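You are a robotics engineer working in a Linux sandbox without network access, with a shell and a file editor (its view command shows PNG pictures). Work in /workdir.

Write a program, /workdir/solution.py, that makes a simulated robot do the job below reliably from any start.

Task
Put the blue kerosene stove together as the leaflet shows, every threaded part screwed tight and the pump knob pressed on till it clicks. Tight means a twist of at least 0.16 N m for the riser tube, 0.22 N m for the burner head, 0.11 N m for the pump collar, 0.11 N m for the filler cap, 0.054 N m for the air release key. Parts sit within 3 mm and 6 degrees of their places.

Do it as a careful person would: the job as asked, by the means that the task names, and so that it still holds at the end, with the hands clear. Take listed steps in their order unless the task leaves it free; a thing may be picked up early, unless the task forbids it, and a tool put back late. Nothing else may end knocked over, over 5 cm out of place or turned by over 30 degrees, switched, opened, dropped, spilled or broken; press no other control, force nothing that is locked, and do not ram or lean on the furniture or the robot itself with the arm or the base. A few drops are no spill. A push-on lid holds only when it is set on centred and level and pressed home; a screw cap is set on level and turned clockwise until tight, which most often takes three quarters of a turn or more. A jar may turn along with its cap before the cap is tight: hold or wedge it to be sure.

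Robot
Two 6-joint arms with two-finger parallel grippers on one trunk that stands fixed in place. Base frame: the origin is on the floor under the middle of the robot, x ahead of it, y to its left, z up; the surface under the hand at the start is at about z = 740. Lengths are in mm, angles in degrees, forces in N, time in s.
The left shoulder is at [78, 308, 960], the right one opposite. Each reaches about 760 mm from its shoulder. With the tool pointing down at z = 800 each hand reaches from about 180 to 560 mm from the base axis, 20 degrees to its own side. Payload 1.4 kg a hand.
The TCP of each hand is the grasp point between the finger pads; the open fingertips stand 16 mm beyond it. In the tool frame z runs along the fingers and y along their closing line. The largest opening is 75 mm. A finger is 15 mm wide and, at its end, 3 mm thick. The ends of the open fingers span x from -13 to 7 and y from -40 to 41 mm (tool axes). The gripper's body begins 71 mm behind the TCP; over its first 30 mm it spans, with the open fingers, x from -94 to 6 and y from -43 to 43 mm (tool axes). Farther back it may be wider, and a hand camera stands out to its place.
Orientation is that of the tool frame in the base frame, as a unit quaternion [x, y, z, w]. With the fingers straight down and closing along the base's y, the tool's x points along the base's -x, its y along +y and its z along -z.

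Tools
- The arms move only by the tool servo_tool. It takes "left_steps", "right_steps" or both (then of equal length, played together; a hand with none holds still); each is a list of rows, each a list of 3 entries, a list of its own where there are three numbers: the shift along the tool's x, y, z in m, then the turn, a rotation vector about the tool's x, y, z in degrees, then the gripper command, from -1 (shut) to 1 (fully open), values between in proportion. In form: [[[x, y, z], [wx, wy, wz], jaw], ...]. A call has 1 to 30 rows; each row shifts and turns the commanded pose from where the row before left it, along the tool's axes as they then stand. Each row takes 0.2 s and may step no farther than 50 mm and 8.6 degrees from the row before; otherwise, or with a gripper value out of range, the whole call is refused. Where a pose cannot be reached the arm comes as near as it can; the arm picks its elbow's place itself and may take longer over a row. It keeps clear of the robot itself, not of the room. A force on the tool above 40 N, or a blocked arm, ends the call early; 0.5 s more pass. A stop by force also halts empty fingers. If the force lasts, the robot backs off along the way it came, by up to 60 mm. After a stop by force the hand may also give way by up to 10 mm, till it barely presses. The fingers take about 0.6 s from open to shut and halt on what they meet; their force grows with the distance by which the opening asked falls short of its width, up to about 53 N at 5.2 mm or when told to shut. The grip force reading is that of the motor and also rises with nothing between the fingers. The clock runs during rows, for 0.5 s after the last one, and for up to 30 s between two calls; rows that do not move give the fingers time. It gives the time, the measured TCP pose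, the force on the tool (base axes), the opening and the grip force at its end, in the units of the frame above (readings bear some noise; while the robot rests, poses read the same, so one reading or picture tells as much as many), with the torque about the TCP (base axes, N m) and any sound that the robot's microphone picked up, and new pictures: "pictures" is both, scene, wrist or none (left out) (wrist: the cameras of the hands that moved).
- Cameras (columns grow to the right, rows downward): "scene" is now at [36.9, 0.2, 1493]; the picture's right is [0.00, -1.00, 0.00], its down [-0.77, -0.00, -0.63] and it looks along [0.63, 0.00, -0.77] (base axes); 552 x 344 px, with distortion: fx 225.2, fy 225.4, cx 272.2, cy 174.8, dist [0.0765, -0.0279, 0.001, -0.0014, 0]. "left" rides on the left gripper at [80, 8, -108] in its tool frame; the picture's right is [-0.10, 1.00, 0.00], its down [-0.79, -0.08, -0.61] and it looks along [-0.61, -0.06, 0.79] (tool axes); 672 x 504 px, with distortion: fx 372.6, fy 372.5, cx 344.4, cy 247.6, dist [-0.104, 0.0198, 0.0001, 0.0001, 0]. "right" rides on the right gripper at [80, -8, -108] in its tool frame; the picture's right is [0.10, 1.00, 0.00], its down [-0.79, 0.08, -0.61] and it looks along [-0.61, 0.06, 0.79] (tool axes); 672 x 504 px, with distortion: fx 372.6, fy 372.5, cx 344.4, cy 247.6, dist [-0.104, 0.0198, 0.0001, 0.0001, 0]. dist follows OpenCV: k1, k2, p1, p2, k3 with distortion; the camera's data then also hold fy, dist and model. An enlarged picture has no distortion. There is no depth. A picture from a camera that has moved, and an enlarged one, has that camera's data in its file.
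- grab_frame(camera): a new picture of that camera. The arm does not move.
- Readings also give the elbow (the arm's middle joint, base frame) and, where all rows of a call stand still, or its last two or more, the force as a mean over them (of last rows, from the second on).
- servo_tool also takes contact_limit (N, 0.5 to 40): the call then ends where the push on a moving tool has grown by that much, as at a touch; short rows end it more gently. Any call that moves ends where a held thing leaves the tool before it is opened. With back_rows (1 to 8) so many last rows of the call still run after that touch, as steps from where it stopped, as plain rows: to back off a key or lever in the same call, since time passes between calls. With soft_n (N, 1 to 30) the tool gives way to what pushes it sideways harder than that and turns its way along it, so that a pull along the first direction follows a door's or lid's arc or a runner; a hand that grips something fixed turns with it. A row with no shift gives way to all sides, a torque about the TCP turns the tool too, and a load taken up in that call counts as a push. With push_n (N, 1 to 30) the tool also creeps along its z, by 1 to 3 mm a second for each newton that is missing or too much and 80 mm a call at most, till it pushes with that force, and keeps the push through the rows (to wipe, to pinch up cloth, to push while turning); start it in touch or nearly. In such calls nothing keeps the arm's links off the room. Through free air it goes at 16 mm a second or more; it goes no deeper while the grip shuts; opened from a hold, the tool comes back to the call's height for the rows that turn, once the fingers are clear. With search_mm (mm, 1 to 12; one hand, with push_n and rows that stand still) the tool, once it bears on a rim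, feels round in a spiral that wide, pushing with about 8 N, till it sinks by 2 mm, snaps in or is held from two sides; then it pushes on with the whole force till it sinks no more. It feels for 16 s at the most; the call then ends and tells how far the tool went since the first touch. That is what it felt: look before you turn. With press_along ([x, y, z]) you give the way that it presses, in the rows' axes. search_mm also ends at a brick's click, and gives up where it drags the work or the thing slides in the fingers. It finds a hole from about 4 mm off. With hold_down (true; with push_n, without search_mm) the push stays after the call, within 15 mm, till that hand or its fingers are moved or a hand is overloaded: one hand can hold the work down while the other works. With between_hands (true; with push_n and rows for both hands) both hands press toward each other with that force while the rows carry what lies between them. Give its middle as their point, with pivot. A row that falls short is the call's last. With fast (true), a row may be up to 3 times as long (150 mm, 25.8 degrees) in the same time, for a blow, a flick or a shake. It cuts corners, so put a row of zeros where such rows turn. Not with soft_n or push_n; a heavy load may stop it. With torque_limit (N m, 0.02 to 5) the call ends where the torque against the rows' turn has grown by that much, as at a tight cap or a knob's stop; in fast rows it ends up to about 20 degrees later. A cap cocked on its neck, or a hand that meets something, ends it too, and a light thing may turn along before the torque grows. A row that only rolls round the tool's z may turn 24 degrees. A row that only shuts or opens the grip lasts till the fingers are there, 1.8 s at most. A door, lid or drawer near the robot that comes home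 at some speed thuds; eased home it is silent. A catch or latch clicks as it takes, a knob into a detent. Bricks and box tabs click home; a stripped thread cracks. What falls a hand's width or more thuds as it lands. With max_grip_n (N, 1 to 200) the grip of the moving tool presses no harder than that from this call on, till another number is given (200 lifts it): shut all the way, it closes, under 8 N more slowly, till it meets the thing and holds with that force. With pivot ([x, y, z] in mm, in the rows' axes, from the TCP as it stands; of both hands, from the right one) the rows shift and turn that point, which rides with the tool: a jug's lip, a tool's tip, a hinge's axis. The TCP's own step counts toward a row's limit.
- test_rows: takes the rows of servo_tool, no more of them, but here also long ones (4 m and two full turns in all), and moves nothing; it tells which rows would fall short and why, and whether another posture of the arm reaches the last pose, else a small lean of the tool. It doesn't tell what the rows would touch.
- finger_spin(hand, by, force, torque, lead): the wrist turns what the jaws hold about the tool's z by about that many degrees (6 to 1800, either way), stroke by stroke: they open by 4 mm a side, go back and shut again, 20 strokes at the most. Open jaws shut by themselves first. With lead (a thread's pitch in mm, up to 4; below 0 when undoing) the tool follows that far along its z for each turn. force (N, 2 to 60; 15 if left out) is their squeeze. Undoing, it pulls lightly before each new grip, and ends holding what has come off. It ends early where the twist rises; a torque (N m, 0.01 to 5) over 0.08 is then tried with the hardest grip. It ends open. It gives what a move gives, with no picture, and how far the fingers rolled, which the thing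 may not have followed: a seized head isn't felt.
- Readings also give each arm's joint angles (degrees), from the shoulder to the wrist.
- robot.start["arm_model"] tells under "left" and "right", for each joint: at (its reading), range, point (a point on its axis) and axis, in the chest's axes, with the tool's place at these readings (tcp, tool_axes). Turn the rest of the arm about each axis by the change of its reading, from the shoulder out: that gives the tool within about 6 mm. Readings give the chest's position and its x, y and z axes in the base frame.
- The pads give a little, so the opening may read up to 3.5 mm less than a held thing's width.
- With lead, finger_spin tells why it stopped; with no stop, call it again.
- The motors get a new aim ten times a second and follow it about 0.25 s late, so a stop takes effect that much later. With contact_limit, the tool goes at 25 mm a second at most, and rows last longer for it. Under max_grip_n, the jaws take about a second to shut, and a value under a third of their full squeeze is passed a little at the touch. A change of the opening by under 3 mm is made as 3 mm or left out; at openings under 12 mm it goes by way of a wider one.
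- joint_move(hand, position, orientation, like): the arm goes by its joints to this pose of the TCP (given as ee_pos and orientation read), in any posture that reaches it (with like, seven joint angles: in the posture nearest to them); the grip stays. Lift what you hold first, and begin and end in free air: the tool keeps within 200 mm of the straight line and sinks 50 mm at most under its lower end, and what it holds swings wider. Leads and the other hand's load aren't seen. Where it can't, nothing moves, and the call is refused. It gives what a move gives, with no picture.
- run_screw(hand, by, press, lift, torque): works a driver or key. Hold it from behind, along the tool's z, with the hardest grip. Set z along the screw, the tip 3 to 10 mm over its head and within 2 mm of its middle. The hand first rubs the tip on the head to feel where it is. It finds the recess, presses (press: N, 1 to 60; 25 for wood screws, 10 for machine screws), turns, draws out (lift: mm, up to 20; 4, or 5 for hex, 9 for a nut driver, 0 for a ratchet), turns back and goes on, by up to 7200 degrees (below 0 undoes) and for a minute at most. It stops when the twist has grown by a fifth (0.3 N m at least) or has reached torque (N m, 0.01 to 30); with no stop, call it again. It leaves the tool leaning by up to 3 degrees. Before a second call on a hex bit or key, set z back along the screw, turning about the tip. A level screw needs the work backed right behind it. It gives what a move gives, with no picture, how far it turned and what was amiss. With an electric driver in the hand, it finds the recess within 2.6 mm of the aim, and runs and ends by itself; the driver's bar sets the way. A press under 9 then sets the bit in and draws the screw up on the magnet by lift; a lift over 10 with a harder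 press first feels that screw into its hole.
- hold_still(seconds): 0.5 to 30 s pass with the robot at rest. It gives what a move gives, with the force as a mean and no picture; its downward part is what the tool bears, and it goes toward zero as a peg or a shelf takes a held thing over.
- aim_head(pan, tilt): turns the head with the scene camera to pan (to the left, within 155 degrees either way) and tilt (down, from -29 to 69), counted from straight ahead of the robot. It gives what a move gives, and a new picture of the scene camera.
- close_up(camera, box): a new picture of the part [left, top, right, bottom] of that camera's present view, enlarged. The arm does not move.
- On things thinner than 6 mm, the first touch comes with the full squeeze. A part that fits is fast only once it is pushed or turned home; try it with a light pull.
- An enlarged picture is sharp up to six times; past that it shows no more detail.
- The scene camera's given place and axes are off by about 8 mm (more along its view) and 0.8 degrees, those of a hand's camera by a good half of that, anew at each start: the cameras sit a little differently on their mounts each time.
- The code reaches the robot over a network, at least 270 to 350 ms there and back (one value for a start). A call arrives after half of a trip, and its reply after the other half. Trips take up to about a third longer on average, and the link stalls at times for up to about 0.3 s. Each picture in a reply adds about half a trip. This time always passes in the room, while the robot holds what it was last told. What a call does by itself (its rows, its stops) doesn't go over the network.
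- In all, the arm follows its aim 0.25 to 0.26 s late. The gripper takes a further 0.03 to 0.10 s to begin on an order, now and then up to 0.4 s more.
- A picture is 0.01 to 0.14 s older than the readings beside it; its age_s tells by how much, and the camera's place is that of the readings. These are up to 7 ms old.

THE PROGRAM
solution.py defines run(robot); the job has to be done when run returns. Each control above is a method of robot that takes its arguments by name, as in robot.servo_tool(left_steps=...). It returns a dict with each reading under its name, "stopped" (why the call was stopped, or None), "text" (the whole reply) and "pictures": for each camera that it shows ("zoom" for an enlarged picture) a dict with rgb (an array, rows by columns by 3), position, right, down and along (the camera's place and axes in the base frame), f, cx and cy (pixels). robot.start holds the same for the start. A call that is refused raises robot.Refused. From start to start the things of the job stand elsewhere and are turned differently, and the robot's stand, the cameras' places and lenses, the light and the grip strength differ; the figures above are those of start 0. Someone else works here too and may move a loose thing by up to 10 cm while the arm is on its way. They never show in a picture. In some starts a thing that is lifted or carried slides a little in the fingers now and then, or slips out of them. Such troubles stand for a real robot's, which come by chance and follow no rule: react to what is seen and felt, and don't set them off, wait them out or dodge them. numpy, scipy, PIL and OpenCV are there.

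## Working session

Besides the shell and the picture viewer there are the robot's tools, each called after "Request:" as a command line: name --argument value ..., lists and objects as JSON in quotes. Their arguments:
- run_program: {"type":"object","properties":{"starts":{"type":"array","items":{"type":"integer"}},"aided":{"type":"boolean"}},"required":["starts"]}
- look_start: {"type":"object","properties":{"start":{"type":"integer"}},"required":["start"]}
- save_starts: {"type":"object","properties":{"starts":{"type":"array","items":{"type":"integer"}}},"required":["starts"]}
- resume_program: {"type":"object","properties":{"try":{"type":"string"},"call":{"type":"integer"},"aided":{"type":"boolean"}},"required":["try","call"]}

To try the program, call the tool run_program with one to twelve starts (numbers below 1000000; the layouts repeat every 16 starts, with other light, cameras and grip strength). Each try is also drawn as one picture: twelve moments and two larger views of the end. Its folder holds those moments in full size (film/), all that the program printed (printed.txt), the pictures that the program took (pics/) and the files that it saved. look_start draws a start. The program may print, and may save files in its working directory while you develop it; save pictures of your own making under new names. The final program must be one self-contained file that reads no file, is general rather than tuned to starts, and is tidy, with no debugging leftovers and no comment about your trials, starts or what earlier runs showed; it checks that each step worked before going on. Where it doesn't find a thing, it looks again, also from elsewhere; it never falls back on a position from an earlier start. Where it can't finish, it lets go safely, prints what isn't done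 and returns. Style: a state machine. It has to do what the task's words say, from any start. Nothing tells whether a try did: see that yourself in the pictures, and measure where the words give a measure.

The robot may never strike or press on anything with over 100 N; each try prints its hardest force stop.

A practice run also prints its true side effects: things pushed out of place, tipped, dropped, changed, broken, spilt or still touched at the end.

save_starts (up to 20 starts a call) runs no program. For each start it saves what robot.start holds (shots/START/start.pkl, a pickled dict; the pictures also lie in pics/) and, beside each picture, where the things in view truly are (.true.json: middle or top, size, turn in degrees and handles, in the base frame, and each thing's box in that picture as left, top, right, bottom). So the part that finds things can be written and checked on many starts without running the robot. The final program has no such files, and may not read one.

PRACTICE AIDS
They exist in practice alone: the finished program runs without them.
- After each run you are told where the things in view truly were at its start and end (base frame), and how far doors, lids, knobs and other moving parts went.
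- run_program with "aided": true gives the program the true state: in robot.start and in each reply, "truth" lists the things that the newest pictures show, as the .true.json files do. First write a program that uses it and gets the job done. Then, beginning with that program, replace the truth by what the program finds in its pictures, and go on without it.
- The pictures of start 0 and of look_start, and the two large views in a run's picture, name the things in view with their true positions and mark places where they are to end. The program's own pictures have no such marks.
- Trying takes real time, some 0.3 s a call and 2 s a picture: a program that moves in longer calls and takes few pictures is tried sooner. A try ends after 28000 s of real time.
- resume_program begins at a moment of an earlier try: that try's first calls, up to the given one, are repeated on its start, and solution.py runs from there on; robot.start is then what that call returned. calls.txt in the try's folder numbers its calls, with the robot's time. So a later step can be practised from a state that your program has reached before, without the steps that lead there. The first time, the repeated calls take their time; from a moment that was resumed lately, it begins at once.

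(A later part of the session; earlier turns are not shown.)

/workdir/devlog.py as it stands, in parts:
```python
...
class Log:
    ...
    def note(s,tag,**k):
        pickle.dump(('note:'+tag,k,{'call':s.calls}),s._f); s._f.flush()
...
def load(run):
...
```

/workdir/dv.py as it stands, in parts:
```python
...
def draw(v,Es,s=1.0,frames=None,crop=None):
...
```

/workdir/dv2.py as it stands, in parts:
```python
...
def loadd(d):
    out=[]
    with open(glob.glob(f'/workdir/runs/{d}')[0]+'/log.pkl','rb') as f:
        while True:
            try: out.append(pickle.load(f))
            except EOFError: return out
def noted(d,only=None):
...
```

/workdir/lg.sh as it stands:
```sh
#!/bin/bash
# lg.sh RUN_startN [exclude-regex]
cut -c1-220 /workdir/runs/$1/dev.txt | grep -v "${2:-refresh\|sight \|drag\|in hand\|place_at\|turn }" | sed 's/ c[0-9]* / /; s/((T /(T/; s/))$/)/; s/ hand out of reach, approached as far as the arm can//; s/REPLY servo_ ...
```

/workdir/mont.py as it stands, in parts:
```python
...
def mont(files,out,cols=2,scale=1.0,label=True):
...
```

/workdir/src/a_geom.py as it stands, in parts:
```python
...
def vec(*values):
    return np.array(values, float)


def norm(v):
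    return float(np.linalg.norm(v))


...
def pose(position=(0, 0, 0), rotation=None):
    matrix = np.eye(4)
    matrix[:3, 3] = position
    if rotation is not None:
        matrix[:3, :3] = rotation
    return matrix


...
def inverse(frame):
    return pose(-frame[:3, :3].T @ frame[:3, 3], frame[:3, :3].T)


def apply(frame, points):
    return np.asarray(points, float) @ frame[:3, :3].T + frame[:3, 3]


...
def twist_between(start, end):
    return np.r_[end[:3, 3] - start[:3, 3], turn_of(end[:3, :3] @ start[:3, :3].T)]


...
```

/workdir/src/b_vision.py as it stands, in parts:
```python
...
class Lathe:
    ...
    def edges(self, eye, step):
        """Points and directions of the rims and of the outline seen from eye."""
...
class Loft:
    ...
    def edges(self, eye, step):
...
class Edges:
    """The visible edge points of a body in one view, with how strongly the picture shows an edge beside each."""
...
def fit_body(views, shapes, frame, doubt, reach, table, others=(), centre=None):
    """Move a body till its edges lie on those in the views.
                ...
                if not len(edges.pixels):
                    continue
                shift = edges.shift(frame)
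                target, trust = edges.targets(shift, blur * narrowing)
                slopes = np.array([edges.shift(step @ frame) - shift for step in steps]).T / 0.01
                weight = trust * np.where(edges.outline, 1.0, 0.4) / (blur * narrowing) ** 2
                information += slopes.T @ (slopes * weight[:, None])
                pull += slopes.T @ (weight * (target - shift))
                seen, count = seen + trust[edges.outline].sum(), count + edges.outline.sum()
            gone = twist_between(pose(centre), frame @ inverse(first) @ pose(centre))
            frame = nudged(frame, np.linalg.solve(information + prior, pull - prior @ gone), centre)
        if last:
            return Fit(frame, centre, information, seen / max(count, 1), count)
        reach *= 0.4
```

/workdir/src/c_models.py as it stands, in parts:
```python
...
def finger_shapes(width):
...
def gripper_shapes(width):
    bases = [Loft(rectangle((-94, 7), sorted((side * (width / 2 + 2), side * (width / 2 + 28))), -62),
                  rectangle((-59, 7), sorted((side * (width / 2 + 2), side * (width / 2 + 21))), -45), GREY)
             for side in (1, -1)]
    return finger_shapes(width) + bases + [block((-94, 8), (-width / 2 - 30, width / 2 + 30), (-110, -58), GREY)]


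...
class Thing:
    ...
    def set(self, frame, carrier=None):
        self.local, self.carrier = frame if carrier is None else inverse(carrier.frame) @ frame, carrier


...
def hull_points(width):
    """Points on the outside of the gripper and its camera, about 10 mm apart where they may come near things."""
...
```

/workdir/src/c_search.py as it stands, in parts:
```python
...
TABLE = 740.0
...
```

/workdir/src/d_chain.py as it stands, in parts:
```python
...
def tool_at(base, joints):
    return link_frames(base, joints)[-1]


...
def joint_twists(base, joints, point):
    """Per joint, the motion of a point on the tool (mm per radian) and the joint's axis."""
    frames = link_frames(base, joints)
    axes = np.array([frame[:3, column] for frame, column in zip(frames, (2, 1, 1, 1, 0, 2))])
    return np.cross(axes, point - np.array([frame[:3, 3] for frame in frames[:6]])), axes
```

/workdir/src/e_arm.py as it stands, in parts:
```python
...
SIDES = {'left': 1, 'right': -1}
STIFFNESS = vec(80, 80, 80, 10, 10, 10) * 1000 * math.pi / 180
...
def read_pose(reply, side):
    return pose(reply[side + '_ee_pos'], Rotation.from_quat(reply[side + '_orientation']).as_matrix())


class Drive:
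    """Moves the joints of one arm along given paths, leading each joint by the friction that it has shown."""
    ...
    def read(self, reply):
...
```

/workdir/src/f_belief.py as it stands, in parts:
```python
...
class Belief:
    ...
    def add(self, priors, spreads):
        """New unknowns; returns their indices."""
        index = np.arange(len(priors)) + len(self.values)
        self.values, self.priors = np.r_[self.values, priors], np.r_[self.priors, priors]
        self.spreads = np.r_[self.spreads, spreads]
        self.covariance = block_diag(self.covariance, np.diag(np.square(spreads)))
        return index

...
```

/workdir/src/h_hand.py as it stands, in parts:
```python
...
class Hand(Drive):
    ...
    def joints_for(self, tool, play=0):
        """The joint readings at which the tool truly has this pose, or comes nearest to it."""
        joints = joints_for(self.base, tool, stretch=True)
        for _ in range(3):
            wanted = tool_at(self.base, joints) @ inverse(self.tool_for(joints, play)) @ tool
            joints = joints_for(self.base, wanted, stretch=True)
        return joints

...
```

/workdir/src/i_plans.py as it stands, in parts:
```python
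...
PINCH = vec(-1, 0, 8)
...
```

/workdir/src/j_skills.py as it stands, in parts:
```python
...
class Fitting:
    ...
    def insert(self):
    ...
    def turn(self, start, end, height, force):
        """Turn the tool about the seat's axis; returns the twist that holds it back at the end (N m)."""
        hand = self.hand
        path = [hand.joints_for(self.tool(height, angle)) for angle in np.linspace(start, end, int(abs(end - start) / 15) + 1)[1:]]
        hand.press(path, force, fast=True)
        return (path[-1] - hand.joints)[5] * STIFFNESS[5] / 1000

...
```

View /workdir/v/a.png

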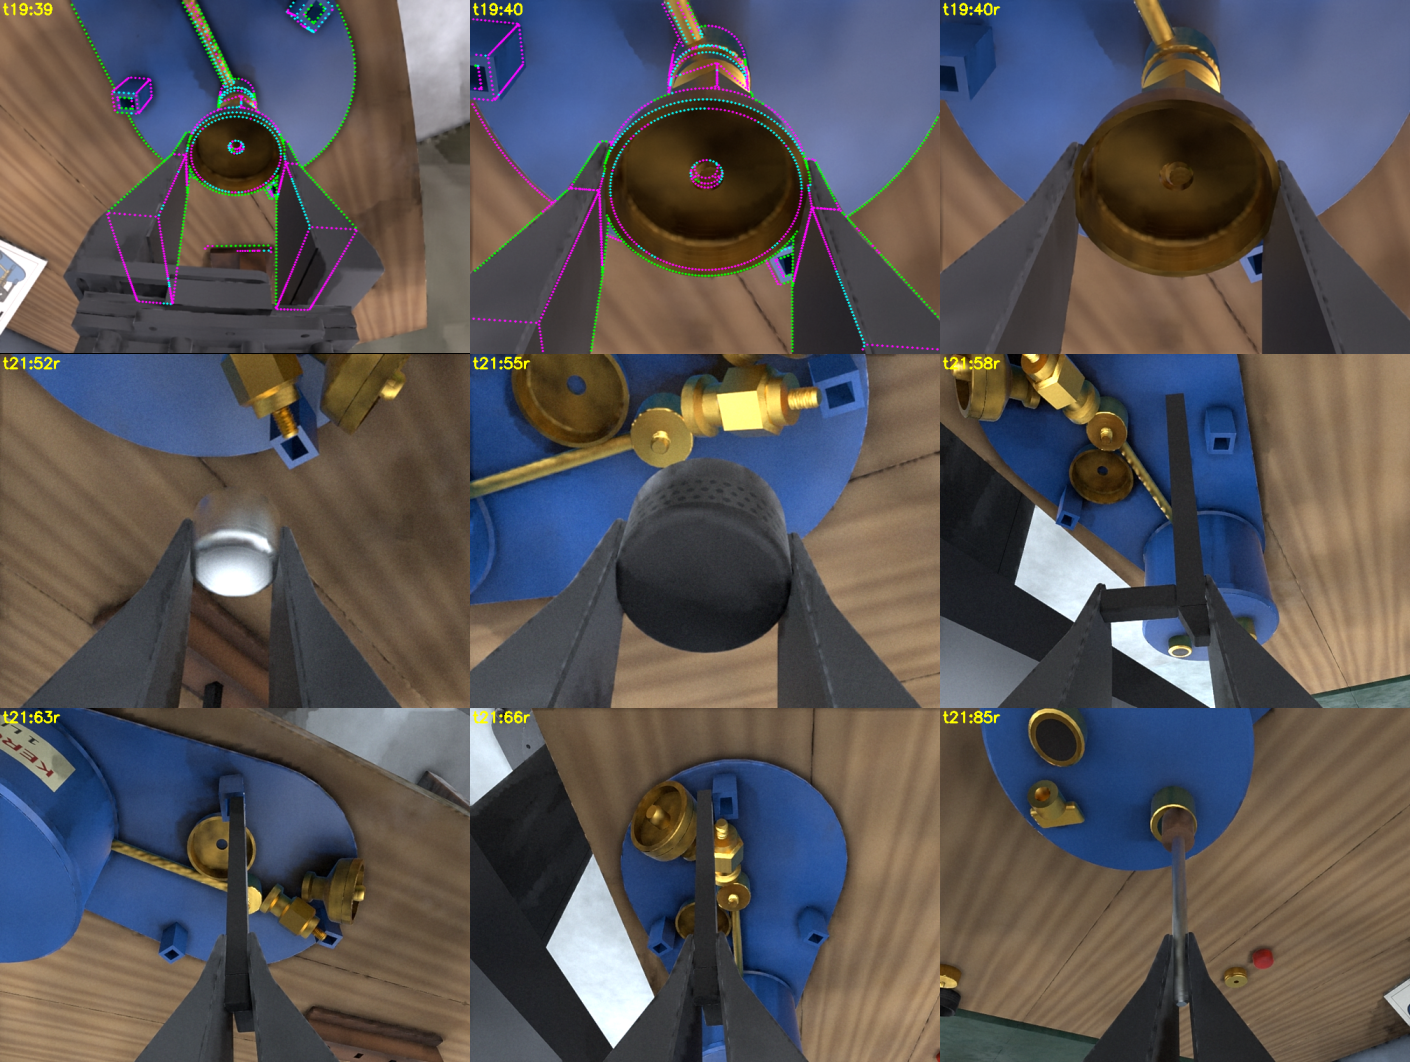

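```bash
cd /workdir; cat > jl.py <<'E'
"joint log: orders and readings per call"
import sys; from dv2 import *
def jlog(d,side):
    L=loadd(d); class_=type('R',(),{'start':L[0][2]}); D=Drive(class_,side); aim=D.aim; out=[]
    for n,k,r in L[1:]:
        if 'time_s' not in r: continue
        O=[]
        if n=='joint_move' and k['hand']==side: aim=pose(k['position'],Rotation.from_quat(k['orientation']).as_matrix())
        for sh,w,j in k.get(side+'_steps',[]): aim=aim@pose(np.array(sh)*1000,turn(w)); O.append(joints_for(D.base,aim,True))
        q0=D.joints; D.read(r); bad=bool(r['stopped'] or any('out of reach' in x for x in r) or n=='finger_spin')
        if bad and (O or k.get('hand')==side): aim=tool_at(D.base,D.joints)
        if O: out.append(dict(call=r['call'],O=np.array(O),q0=q0,q=D.joints,fast=k.get('fast'),bad=bad,r=r,k=k))
    return out
if __name__=='__main__':
    np.set_printoptions(precision=2,suppress=True,linewidth=170,formatter={'float':lambda x:f'{x:5.2f}'}); last=None
    for e in jlog(sys.argv[1],sys.argv[2]):
        if any(int(a)<=e['call']<=int(b) for a,b in (x.split('-') for x in sys.argv[3:])): print(e['call'],f"{len(e['O']):2d}",'dO',(e['O'][-1]-last),'dq',e['q']-e['q0'],'lead',e['O'][-1]-e['q'])
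        last=e['O'][-1]
E
python3 jl.py 016_start19 right 75-89 107-121;  python3 jl.py 016_start0 right 143-154
```

```text
75  3 dO [-0.31  0.95  0.02 -1.14 -2.11  2.00] dq [-0.32  0.65  0.08 -0.74 -0.23  0.66] lead [-0.37  1.00  0.57 -1.60 -1.43  0.62]
76  2 dO [ 0.00  0.11  0.00 -0.44 -0.77  0.00] dq [-0.02  0.10  0.01 -0.49 -0.70  0.03] lead [-0.36  1.01  0.56 -1.54 -1.50  0.59]
79  2 dO [ 0.43  0.12  0.34 -0.31  2.38 -1.35] dq [ 0.09  0.05  0.12 -0.53  0.19 -0.15] lead [-0.02  1.08  0.78 -1.33  0.69 -0.61]
80  2 dO [ 0.00  0.11  0.13  2.72  0.23  0.00] dq [ 0.00  0.06  0.01  0.38  0.14 -0.01] lead [-0.03  1.14  0.90  1.01  0.77 -0.60]
81  2 dO [ 0.00  0.00  0.12 -2.43 -0.00  0.00] dq [ 0.01  0.20  0.04 -0.16 -0.05  0.01] lead [-0.04  0.94  0.97 -1.26  0.83 -0.61]
82  2 dO [-0.00 -2.87  0.00  0.00  0.14 -0.00] dq [-0.03 -0.14  0.40 -0.28  0.12  0.04] lead [-0.01 -1.79  0.57 -0.97  0.85 -0.64]
83  2 dO [ 0.00  0.00 -1.98  2.46  0.00  0.00] dq [-0.07 -0.03 -0.01  0.43  0.20 -0.03] lead [ 0.06 -1.76 -1.39  1.06  0.66 -0.62]
84  5 dO [ 0.02  3.61  2.58 -4.33 -1.65 -0.04] dq [ 0.12  0.35  0.15 -1.11 -0.20  0.00] lead [-0.04  1.50  1.04 -2.17 -0.80 -0.66]
87 13 dO [-0.00 -0.00 -0.00  1.36  0.67 -0.00] dq [ 0.05  0.33  0.13 -0.19  0.29 -0.19] lead [-0.09  1.17  0.90 -0.62 -0.41 -0.47]
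88  3 dO [ 0.10  0.62  0.73 -1.54 -0.30  1.38] dq [ 0.07  0.04  0.06 -0.10 -0.08  0.19] lead [-0.06  1.76  1.57 -2.05 -0.63  0.71]
89 13 dO [ 0.00 -0.00  0.00  1.36  0.67  0.00] dq [-0.04 -0.01  0.00  0.01  0.08  0.03] lead [-0.02  1.77  1.57 -0.70 -0.04  0.68]
107  4 dO [-0.61  5.26  0.27 -1.34 -1.87 -1.80] dq [-0.77  0.60  0.58 -1.60 -0.10 -0.50] lead [-0.25  2.51 -0.02 -0.89 -1.03 -1.80]
108  2 dO [-0.00 -4.88 -0.00  0.00 -0.70 -0.56] dq [-0.05 -0.18 -0.22  0.22 -0.60 -0.75] lead [-0.20 -2.19  0.20 -1.11 -1.13 -1.60]
109  2 dO [ 0.00 -0.63  0.18 -0.26 -0.10  1.60] dq [ 0.00 -0.42 -0.06 -0.11 -0.02  0.26] lead [-0.20 -2.40  0.44 -1.26 -1.21 -0.27]
112  2 dO [-0.13  6.95 -6.03  5.18  2.63 -1.72] dq [-0.18  2.99 -4.93  2.76  0.51 -0.28] lead [-0.15  1.56 -0.66  1.17  0.91 -1.71]
113  2 dO [ 0.31 -4.61  3.37 -3.08  0.18  0.00] dq [ 0.06 -0.81  1.83 -0.55 -0.02 -0.24] lead [ 0.10 -2.24  0.89 -1.37  1.11 -1.46]
114  2 dO [-0.00 -0.54  0.87 -0.51  0.19  1.39] dq [ 0.02 -0.21  0.36 -0.25  0.21  0.11] lead [ 0.08 -2.58  1.40 -1.62  1.10 -0.18]
115  2 dO [ 0.00 -0.33  0.51 -0.26 -0.00  0.15] dq [ 0.03 -0.61  1.16 -0.73  0.00  0.30] lead [ 0.05 -2.30  0.75 -1.15  1.09 -0.33]
116  5 dO [ 0.03  4.78  0.66 -1.43 -1.56 -1.46] dq [-0.01  0.21  0.26 -0.34 -0.12 -0.07] lead [ 0.10  2.27  1.15 -2.24 -0.35 -1.72]
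119 13 dO [ 0.00  0.00 -0.00  1.22  0.59 -0.00] dq [ 0.05 -0.06  0.14  0.01  0.14 -0.07] lead [ 0.04  2.34  1.01 -1.03  0.10 -1.65]
120 13 dO [ 0.00  0.00  0.00 -0.00 -0.00  0.00] dq [ 0.05 -0.04  0.07 -0.01 -0.02 -0.14] lead [-0.01  2.37  0.93 -1.02  0.12 -1.50]
121 13 dO [ 0.00  0.00 -0.00  0.00 -0.00  0.00] dq [ 0.06  0.02 -0.02  0.08 -0.00 -0.06] lead [-0.07  2.35  0.95 -1.10  0.12 -1.45]
143  3 dO [-0.58  0.23  1.04 -1.84  2.08  1.51] dq [-0.46  0.23  0.11 -1.40  0.27  0.09] lead [ 0.41 -2.13  2.22  1.72  1.15  0.78]
144  2 dO [ 0.35 -2.41  0.97  3.47  0.37  0.00] dq [ 0.06 -0.12  1.23  1.17  0.42  0.03] lead [ 0.70 -4.42  1.96  4.02  1.10  0.75]
145  2 dO [ 0.22  0.00 -3.17 -2.73 -1.88  0.00] dq [ 0.19  0.00 -0.64 -0.34 -0.14  0.09] lead [ 0.73 -4.43 -0.56  1.63 -0.65  0.66]
146  2 dO [ 0.00  0.00  2.07 -0.00 -0.20  0.00] dq [-0.05 -0.08  0.46 -0.86 -0.05 -0.09] lead [ 0.78 -4.35  1.05  2.49 -0.79  0.75]
147  2 dO [ 0.10  0.00  0.00  2.73 -0.23 -0.00] dq [ 0.05 -0.02  0.03  0.86 -0.15  0.05] lead [ 0.83 -4.32  1.02  4.36 -0.86  0.70]
150  2 dO [ 0.06  2.65 -2.19  0.12 -0.02  0.26] dq [ 0.02  0.12 -0.13  0.14 -0.01  0.01] lead [ 0.87 -1.80 -1.04  4.34 -0.88  0.96]
151  2 dO [ 0.36  0.15 -0.00 -2.88 -0.13  0.25] dq [ 0.09  0.34 -0.90 -0.22 -0.06  0.13] lead [ 1.14 -1.99 -0.14  1.67 -0.94  1.08]
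152  2 dO [ 0.27 -2.56  2.24 -0.00 -0.00  0.12] dq [ 0.18 -0.16  0.22 -0.08  0.01  0.20] lead [ 1.23 -4.39  1.88  1.75 -0.95  1.00]
153  2 dO [ 0.00 -0.00  0.76  2.71 -0.00 -1.83] dq [-0.03 -0.09  1.20  0.23 -0.11 -0.22] lead [ 1.26 -4.30  1.45  4.24 -0.85 -0.61]
154  2 dO [ 0.12  0.00 -2.86  0.00  0.00  0.00] dq [ 0.06  0.06 -0.60  0.18  0.09 -0.08] lead [ 1.32 -4.36 -0.81  4.06 -0.93 -0.54]
```

```bash
cd /workdir; cat > /tmp/sc.py <<'E'
import sys; sys.path.insert(0,'/workdir')
from dv2 import *
from scipy.spatial import cKDTree as KD
np.set_printoptions(precision=0,suppress=True,linewidth=170)
H=hull_points(45)
for d in ('016_start0','016_start4','016_start19','016_start21','014_start16','014_start48'):
    seen=set(); best=[1e9,1e9]
    with open(f'/workdir/runs/{d}/log.pkl','rb') as f:
      for i in range(700):
        try: n,k,r=pickle.load(f)
        except EOFError: break
        if 'time_s' not in r: continue
        T={s:read_pose(r,s) for s in SIDES}; P={s:apply(T[s],H) for s in SIDES}
        dist,j=KD(P['left']).query(P['right']); a=dist.argmin(); ev=[x for x in r if 'out of reach' in x]
        for x in ev:
            s=x.split()[0]; why=r[x].split(': ')[1].split(';')[0]; key=(why,tuple((T[s][:3,3]/25).round()))
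            if key in seen: continue
            seen.add(key); m=P[s][:,0].argmin()
            print(d[-4:],r['call'],s,why[-22:],T[s][:3,3],*( ('minx',P[s][m],H[m]) if 'body' in why else ('dist',round(dist[a]),H[j[a]],H[a],T['right' if s=='left' else 'left'][:3,3])))
        if not ev:
            best[0]=min(best[0],dist[a]); Q=np.vstack(list(P.values())); Q=Q[abs(Q[:,1])<150]
            if len(Q): best[1]=min(best[1],Q[:,0].min())
    print(d,'free: least dist, least x',np.array(best))
E
python3 /tmp/sc.py; ./lg.sh 016_start4 "refresh\|sight \|drag\|in hand\|place_at\|stir [01]\|before\|shut\|left.:\|right.:" | head -42
```

```text
art0 22 left uld meet the other arm [446.  89. 995.] dist 8 [ 98. -24. -90.] [  98.   24. -125.] [469.  -2. 947.]
art0 24 left uld meet the other arm [447.  90. 986.] dist 8 [ 98. -24. -90.] [  98.   24. -125.] [470.  -3. 944.]
art0 59 right uld meet the other arm [515. -82. 894.] dist 61 [ -94.  -44. -175.] [-80.  52. -60.] [453.  78. 769.]
art0 70 left  meet the robot's body [268.  28. 772.] minx [147.   3. 874.] [  98.   24. -125.]
art0 93 left  meet the robot's body [256.  28. 779.] minx [134.   4. 880.] [  98.   24. -125.]
art0 98 right uld meet the other arm [ 344. -130.  920.] dist 66 [ -94.  -44. -175.] [-65.  52. -60.] [258.  27. 779.]
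016_start0 free: least dist, least x [ 44. 122.]
art4 22 left uld meet the other arm [463.  46. 996.] dist 6 [  6. -38. -30.] [  7.  52. -60.] [467. -33. 956.]
art4 24 left uld meet the other arm [464.  48. 976.] dist 4 [  6. -41. -39.] [  7.  52. -60.] [466. -37. 946.]
art4 55 left uld meet the other arm [ 451.   30. 1000.] dist 4 [  6.  22. -12.] [ 62.  24. -90.] [477.  -1. 919.]
art4 57 left uld meet the other arm [450.  36. 986.] dist 2 [-30. -32. -12.] [  7.  44. -85.] [477.  -1. 919.]
art4 91 right uld meet the other arm [489. -29. 924.] dist 2 [-39. -48. -57.] [   7.   44. -140.] [452.  14. 998.]
art4 118 left uld meet the other arm [ 442.   12. 1010.] dist 4 [  6. -22. -12.] [ 40.   0. -90.] [495. -29. 937.]
art4 182 left uld meet the other arm [446.  17. 959.] dist 3 [-51. -52. -60.] [   7.   44. -110.] [490. -28. 919.]
art4 185 left uld meet the other arm [455.  12. 937.] dist 2 [-22.   0. -60.] [ 62.  24. -90.] [495. -35. 916.]
art4 187 right uld meet the other arm [497. -41. 915.] dist 3 [-22. -26. -60.] [ 40.  24. -90.] [454.   8. 934.]
art4 230 left uld meet the other arm [448.  12. 967.] dist 3 [  7.  26. -60.] [ 98.  24. -90.] [490. -36. 930.]
art4 248 left uld meet the other arm [448.  11. 946.] dist 3 [-22.   0. -60.] [ 62.  24. -90.] [490. -37. 924.]
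art4 286 right uld meet the other arm [486. -36. 928.] dist 3 [-14. -22. -39.] [ 40.  24. -90.] [444.  11. 977.]
art4 328 left uld meet the other arm [475. -18. 976.] dist 23 [  7. -52. -60.] [   7.   44. -175.] [ 531. -109.  864.]
art4 329 right uld meet the other arm [ 531. -109.  864.] dist 23 [  7. -52. -60.] [   7.   44. -175.] [476. -18. 978.]
art4 342 left (1 is at the shoulder) [ 254.  504. 1092.] dist 421 [  98.  -24. -125.] [ -94.   44. -175.] [469. -32. 946.]
art4 348 left uld meet the other arm [436.   6. 996.] dist 4 [-11.  22. -30.] [ 80.  24. -90.] [481. -30. 939.]
art4 414 left uld meet the other arm [ 477.   25. 1019.] dist 4 [ -7. -25.  16.] [  6.  22. -30.] [496. -10. 980.]
art4 416 left uld meet the other arm [ 471.   26. 1006.] dist 2 [-29. -35. -21.] [  7.  39. -60.] [494. -10. 972.]
art4 482 left uld meet the other arm [457.  21. 925.] dist 6 [ -7. -39. -60.] [ 40.   0. -90.] [507. -41. 910.]
art4 487 right uld meet the other arm [505. -43. 910.] dist 6 [-22. -13. -60.] [ 62.  24. -90.] [457.  21. 924.]
art4 498 right uld meet the other arm [502. -67. 932.] dist 6 [   7.    0. -110.] [  98.    0. -125.] [455.  21. 929.]
art4 513 left uld meet the other arm [ 466.   10. 1006.] dist 4 [  6.  22. -21.] [  80.   24. -125.] [506. -42. 900.]
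016_start4 free: least dist, least x [  0. 305.]
016_start19 free: least dist, least x [ 36. 142.]
rt21 51 left  meet the robot's body [256.  32. 774.] minx [138.  -6. 875.] [  98.   24. -125.]
016_start21 free: least dist, least x [ 59. 132.]
rt16 49 left (1 is at the shoulder) [ 394.  493. 1023.] dist 765 [  98.  -24. -125.] [  98.   24. -125.] [ 248. -400.  988.]
rt16 55 left (1 is at the shoulder) [ 375.  491. 1034.] dist 759 [  98.  -24. -125.] [  98.   24. -125.] [ 246. -398.  987.]
rt16 56 left (1 is at the shoulder) [ 360.  483. 1032.] dist 753 [  98.  -24. -125.] [  98.   24. -125.] [ 246. -398.  987.]
rt16 60 left (1 is at the shoulder) [ 330.  468. 1039.] dist 742 [ 98. -24. -90.] [  98.   24. -125.] [ 245. -398.  986.]
rt16 61 left (1 is at the shoulder) [ 319.  463. 1034.] dist 738 [ 98. -24. -90.] [  98.   24. -125.] [ 245. -398.  986.]
014_start16 free: least dist, least x [ 54. 105.]
014_start48 free: least dist, least x [20. 61.]
33s p10 left fingers [-1.4 -4.8 1.4] .57
42s p13 right fingers [.40 .01 .44] .68
52s p15 haul [310 75.0] -35 ()
57s p15  {'left': 'row 13 (row 13: the arm would meet the other arm; short by 3 mm and 0 degrees)'}
59s p16  {'left': 'row 3 (row 3: the arm would meet the other arm; short by 11 mm and 0 degrees)'}
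60s p16  {'left': 'row 1 (row 1: the arm would meet the other arm; short by 44 mm and 1 degrees)'}
61s p16  {'left': 'row 1 (row 1: the arm would meet the other arm; short by 42 mm and 1 degrees)'}
62s p16  {'left': 'row 1 (row 1: the arm would meet the other arm; short by 44 mm and 1 degrees)'}
63s p16  {'left': 'row 1 (row 1: the arm would meet the other arm; short by 41 mm and 1 degrees)'}
75s p17 tank grips (.00 21.6)
115s p23 tank [512 67.2 740.0] -94.8 (T [519.1 57.9] -96 0)
115s p23 haul [330 55.0] -35 ()
120s p23  {'left': 'row 15 (row 15: the arm would meet the other arm; short by 41 mm and 2 degrees)'}
122s p24  {'left': 'row 2 (row 2: the arm would meet the other arm; short by 11 mm and 0 degrees)'}
123s p24  {'left': 'row 1 (row 1: the arm would meet the other arm; short by 44 mm and 1 degrees)'}
124s p24  {'left': 'row 1 (row 1: the arm would meet the other arm; short by 42 mm and 1 degrees)'}
125s p24  {'left': 'row 1 (row 1: the arm would meet the other arm; short by 43 mm and 1 degrees)'}
126s p24  {'left': 'row 1 (row 1: the arm would meet the other arm; short by 42 mm and 1 degrees)'}
134s p25 tank grips (.00 21.9)
173s p31 tank [511.2 68.3 740.0] -94.9 (T [519.1 57.9] -96 0)
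173s p31 haul [330 55.0] -35 ()
179s p31  {'left': 'row 15 (row 15: the arm would meet the other arm; short by 24 mm and 1 degrees)'}
181s p32  {'left': 'row 1 (row 1: the arm would meet the other arm; short by 8 mm and 2 degrees)'}
182s p32  {'left': 'row 1 (row 1: the arm would meet the other arm; short by 39 mm and 1 degrees)'}
183s p32  {'left': 'row 1 (row 1: the arm would meet the other arm; short by 35 mm and 1 degrees)'}
184s p32  {'left': 'row 1 (row 1: the arm would meet the other arm; short by 42 mm and 1 degrees)'}
185s p32  {'left': 'row 1 (row 1: the arm would meet the other arm; short by 38 mm and 1 degrees)'}
187s p32  {'right': 'row 1 (row 1: the arm would meet the other arm; short by 37 mm and 19 degrees)'}
189s p33  {'right': 'row 1 (row 1: the arm would meet the other arm; short by 12 mm and 5 degrees)'}
197s p33 tank grips (.00 21.8)
237s p39 tank [509.1 67.9 740.0] -94.5 (T [519.1 57.9] -96 0)
237s p39 haul [330 55.0] -35 ()
243s p39  {'left': 'row 15 (row 15: the arm would meet the other arm; short by 18 mm and 1 degrees)'}
246s p40  {'left': 'row 2 (row 2: the arm would meet the other arm; short by 11 mm and 0 degrees)'}
247s p40  {'left': 'row 1 (row 1: the arm would meet the other arm; short by 46 mm and 1 degrees)'}
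248s p40  {'left': 'row 1 (row 1: the arm would meet the other arm; short by 46 mm and 1 degrees)'}
249s p40  {'left': 'row 1 (row 1: the arm would meet the other arm; short by 46 mm and 1 degrees)'}
250s p40  {'left': 'row 1 (row 1: the arm would meet the other arm; short by 45 mm and 1 degrees)'}
258s p41 tank grips (.00 21.8)
301s p47 tank [509.7 66.7 740.0] -94.2 (T [519.1 57.9] -96 0)
301s p47 haul [330 55.0] -35 ()
307s p47  {'left': 'row 15 (row 15: the arm would meet the other arm; short by 26 mm and 1 degrees)'}
```

```bash
cd /workdir; cat > /tmp/ld.py <<'E'
import sys; sys.path.insert(0,'/workdir')
from jl import *
np.set_printoptions(precision=2,suppress=True,linewidth=170)
L=loadd('016_start19'); print(L[0][2]['arm_model']['left']['range'])
for d,side in(('016_start19','right'),('016_start19','left'),('016_start21','right')):
    E=[]; base=vec(59.9,300*SIDES[side]-.1,960.1)
    for e in jlog(d,side):
        if e['bad'] or (E and e['call']>89 and side=='right'): break
        r=e['r']; q=e['q']; sh,ax=joint_twists(base,q,tool_at(base,q)[:3,3])
        F=np.array(r.get(side+'_mean force',r[side+'_wrist_force'])); T=np.array(r[side+'_wrist_torque'])
        E.append(np.r_[e['O'][-1]-q,-(sh@F+ax@T*1000)/STIFFNESS])
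    E=np.array(E); D=E[:,:6]-E[:,6:]; print(d,side,len(E),'slope',np.array([np.polyfit(E[:,i],E[:,6+i],1)[0] for i in range(6)]),'mean',D.mean(0),'sd',D.std(0))
E
python3 /tmp/ld.py; cat > /tmp/ff.py <<'E'
import sys; sys.path.insert(0,'/workdir')
from dv2 import *
ims=[]
for d,n in(('016_start21',10),('016_start21',13),('016_start4',10),('016_start0',10)):
    v=noted(d,[n])[n]; w=v.note['width']; T=v.note['tool']; oth=[(gripper_shapes(w)[4:],T)]
    f=fit_body([v],finger_shapes(w),T,[5,5,5,.01,.01,.01],12,TABLE,oth); print((inverse(T)@f.frame)[:3,3],f.support,np.sqrt(np.diag(np.linalg.inv(f.information[:3,:3]))))
    v.rgb=np.clip(v.rgb*1.6,0,255).astype(np.uint8); ims.append(draw(v,[Edges(v,finger_shapes(w),f.frame,oth,TABLE,4)],2)[380:,250:1150])
mont(ims,'/workdir/v/a.png',2,.75)
E
python3 /tmp/ff.py
```

```text
[[-148.0, 173.0], [-88.0, 118.0], [0.0, 0.0], [2.0, 175.0], [-88.0, 88.0], [2.0, 178.0], [-118.0, 118.0]]
016_start19 right 48 slope [0.51 0.18 1.21 2.36 0.67 0.95] mean [-0.   -0.04 -0.01 -0.31 -0.08 -0.12] sd [0.22 1.84 0.85 9.04 0.77 0.75]
016_start19 left 61 slope [0.7  0.62 1.14 0.41 0.88 0.79] mean [-0.06 -0.2  -0.24 -1.63  0.17 -0.46] sd [0.19 1.72 0.82 9.45 1.01 1.55]
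016_start21 right 25 slope [0.69 0.07 1.48 3.13 1.14 0.71] mean [ 0.15 -0.2  -0.23 -0.41 -0.45  0.01] sd [ 0.2   2.08  0.93 10.07  0.75  0.75]
[  6.26  -4.13 -11.21] 0.572984090202738 [0.13 0.05 0.3 ]
[ 4.65 -8.43 -5.57] 0.5900904573354946 [0.13 0.05 0.28]
[-1.43 -4.91  2.37] 0.5003471825949766 [0.16 0.07 0.36]
[ 0.39 -1.4   6.1 ] 0.5415628639623582 [0.17 0.06 0.37]
```

View /workdir/v/a.png

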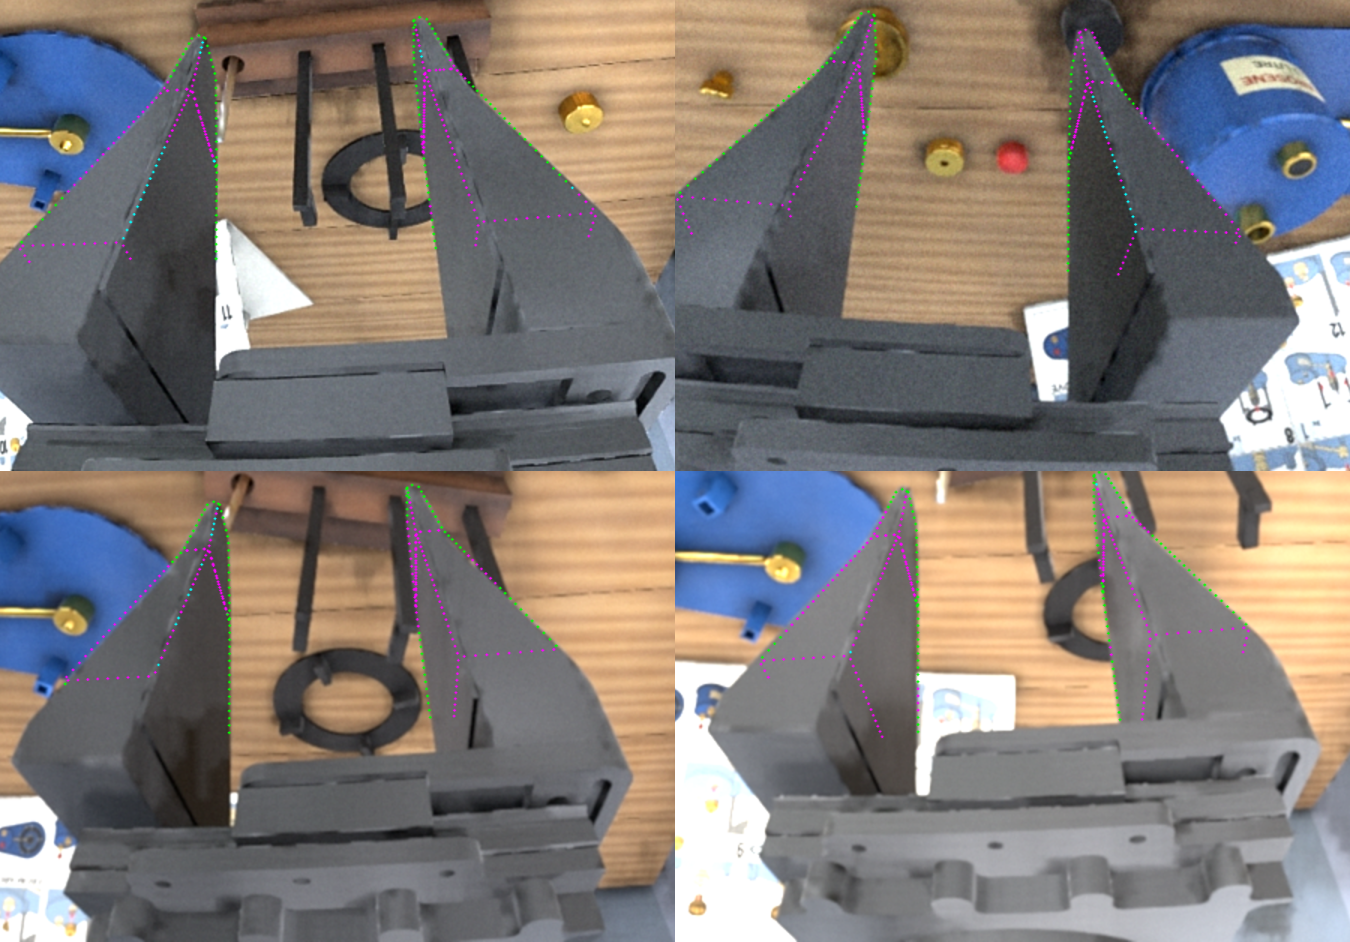

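```bash
cd /workdir; python3 - <<'E'
p='/workdir/src/b_vision.py'; s=open(p).read()
s=s.replace("seen + trust[edges.outline].sum(),","seen + (trust[edges.outline] > 0.25).sum(),")
open(p,'w').write(s)
E
python3 -c "
import cv2,glob
im=cv2.imread(glob.glob('runs/016_start0/p/024*')[0]); cv2.imwrite('v/a.png',cv2.resize(cv2.convertScaleAbs(im,alpha=1.3),None,fx=1.6,fy=1.6,interpolation=cv2.INTER_CUBIC))"
```

```text
(no output)
```

View /workdir/v/a.png

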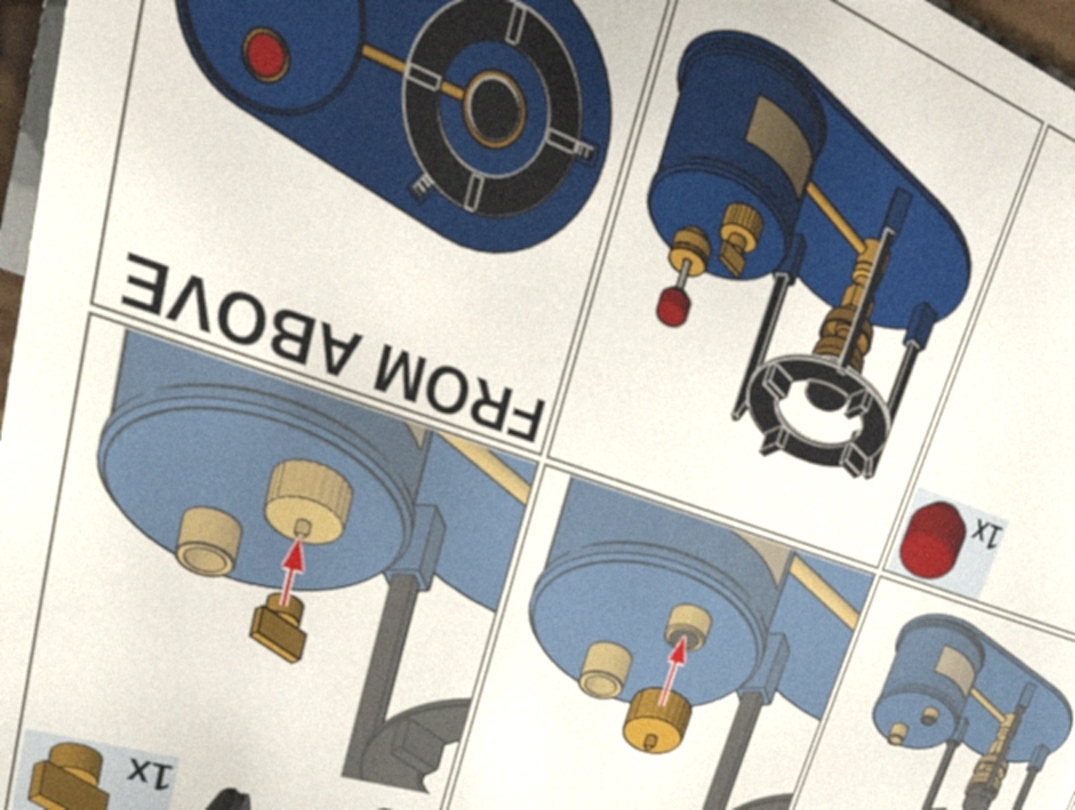

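```bash
cd /workdir; cat > ih.py <<'E'
"in-hand fits offline: python3 ih.py run:zoompic ..."
import sys; from dv2 import *
ims=[]
for a in sys.argv[1:]:
  d,ps=a.split(':')
  for n in map(int,ps.split(',')):
    V=noted(d,[n-1,n]); w,v=V[n-1],V[n]; T=v.note['tool']; part=min((t for t in v.things if t.kind.holds),key=lambda t:min(norm(apply(t.frame,h[:3,3])-T[:3,3]) for h,_ in t.kind.holds))
    oth=v.gripper+[(t.kind.shapes,t.frame) for t in v.things if t is not part]; ax=block_diag(T[:3,:3],T[:3,:3])
    f=fit_body([w,v],part.kind.shapes,part.frame,ax@np.diag(vec(2,.7,2,.8,2,1.5)**2)@ax.T,6,TABLE,oth,apply(T,PINCH))
    print(d[-3:],n,part.kind.name,twist_between(inverse(T)@part.frame,inverse(T)@f.frame),round(f.support,2),f.count)
    E=Edges(v,part.kind.shapes,f.frame,oth,TABLE,4,9); v.rgb=np.clip(v.rgb*min(2.2,130/np.median(v.rgb.mean(2)+20)),0,255).astype(np.uint8)
    c=(E.pixels.min(0)+E.pixels.max(0))/2; r=np.ptp(E.pixels,axis=0).max()/2+14; s=175/r; im=draw(v,[E],s)
    ims.append(cv2.getRectSubPix(im,(350,350),tuple(c*s)))
mont(ims,'/workdir/v/a.png',4,1)
E
python3 ih.py 016_start21:29,38,47,52,55,58,63,66,78,85,91 016_start19:38
```

```text
t21 29 riser tube [ 0.07  0.05 -0.03 -0.05  0.07 -0.08] 0.94 239
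t21 38 priming cup [-0.31  0.    0.38  0.11 -0.34 -0.  ] 0.69 260
t21 47 burner head [-0.04 -0.1   0.04  0.13 -0.01 -0.01] 0.98 195
t21 52 inner burner cap [ 0.49 -0.49 -0.45  0.42 -1.27 -0.28] 0.57 40
t21 55 outer burner cap [-0.47 -0.18 -0.49 -0.55 -1.12 -0.01] 0.53 199
t21 58 leg [-1.1   0.35 -1.28  0.05 -1.2   0.48] 0.88 371
t21 63 leg [0.4  0.01 0.12 0.07 0.19 0.31] 0.53 335
t21 66 leg [ 1.02 -0.93 -3.01  0.73 -1.81 -0.07] 0.53 323
t21 78 air release key [ 0.04 -0.07 -0.13  0.18 -0.54  0.16] 0.79 133
t21 85 pump plunger [-0.31 -0.45 -0.3   0.61  0.46 -0.85] 0.55 55
t21 91 pump knob [ 0.    0.07  0.09 -0.2  -0.    0.  ] 1.0 146
t19 38 priming cup [-0.25 -0.12  0.03  0.42 -0.88  0.03] 0.73 254
```

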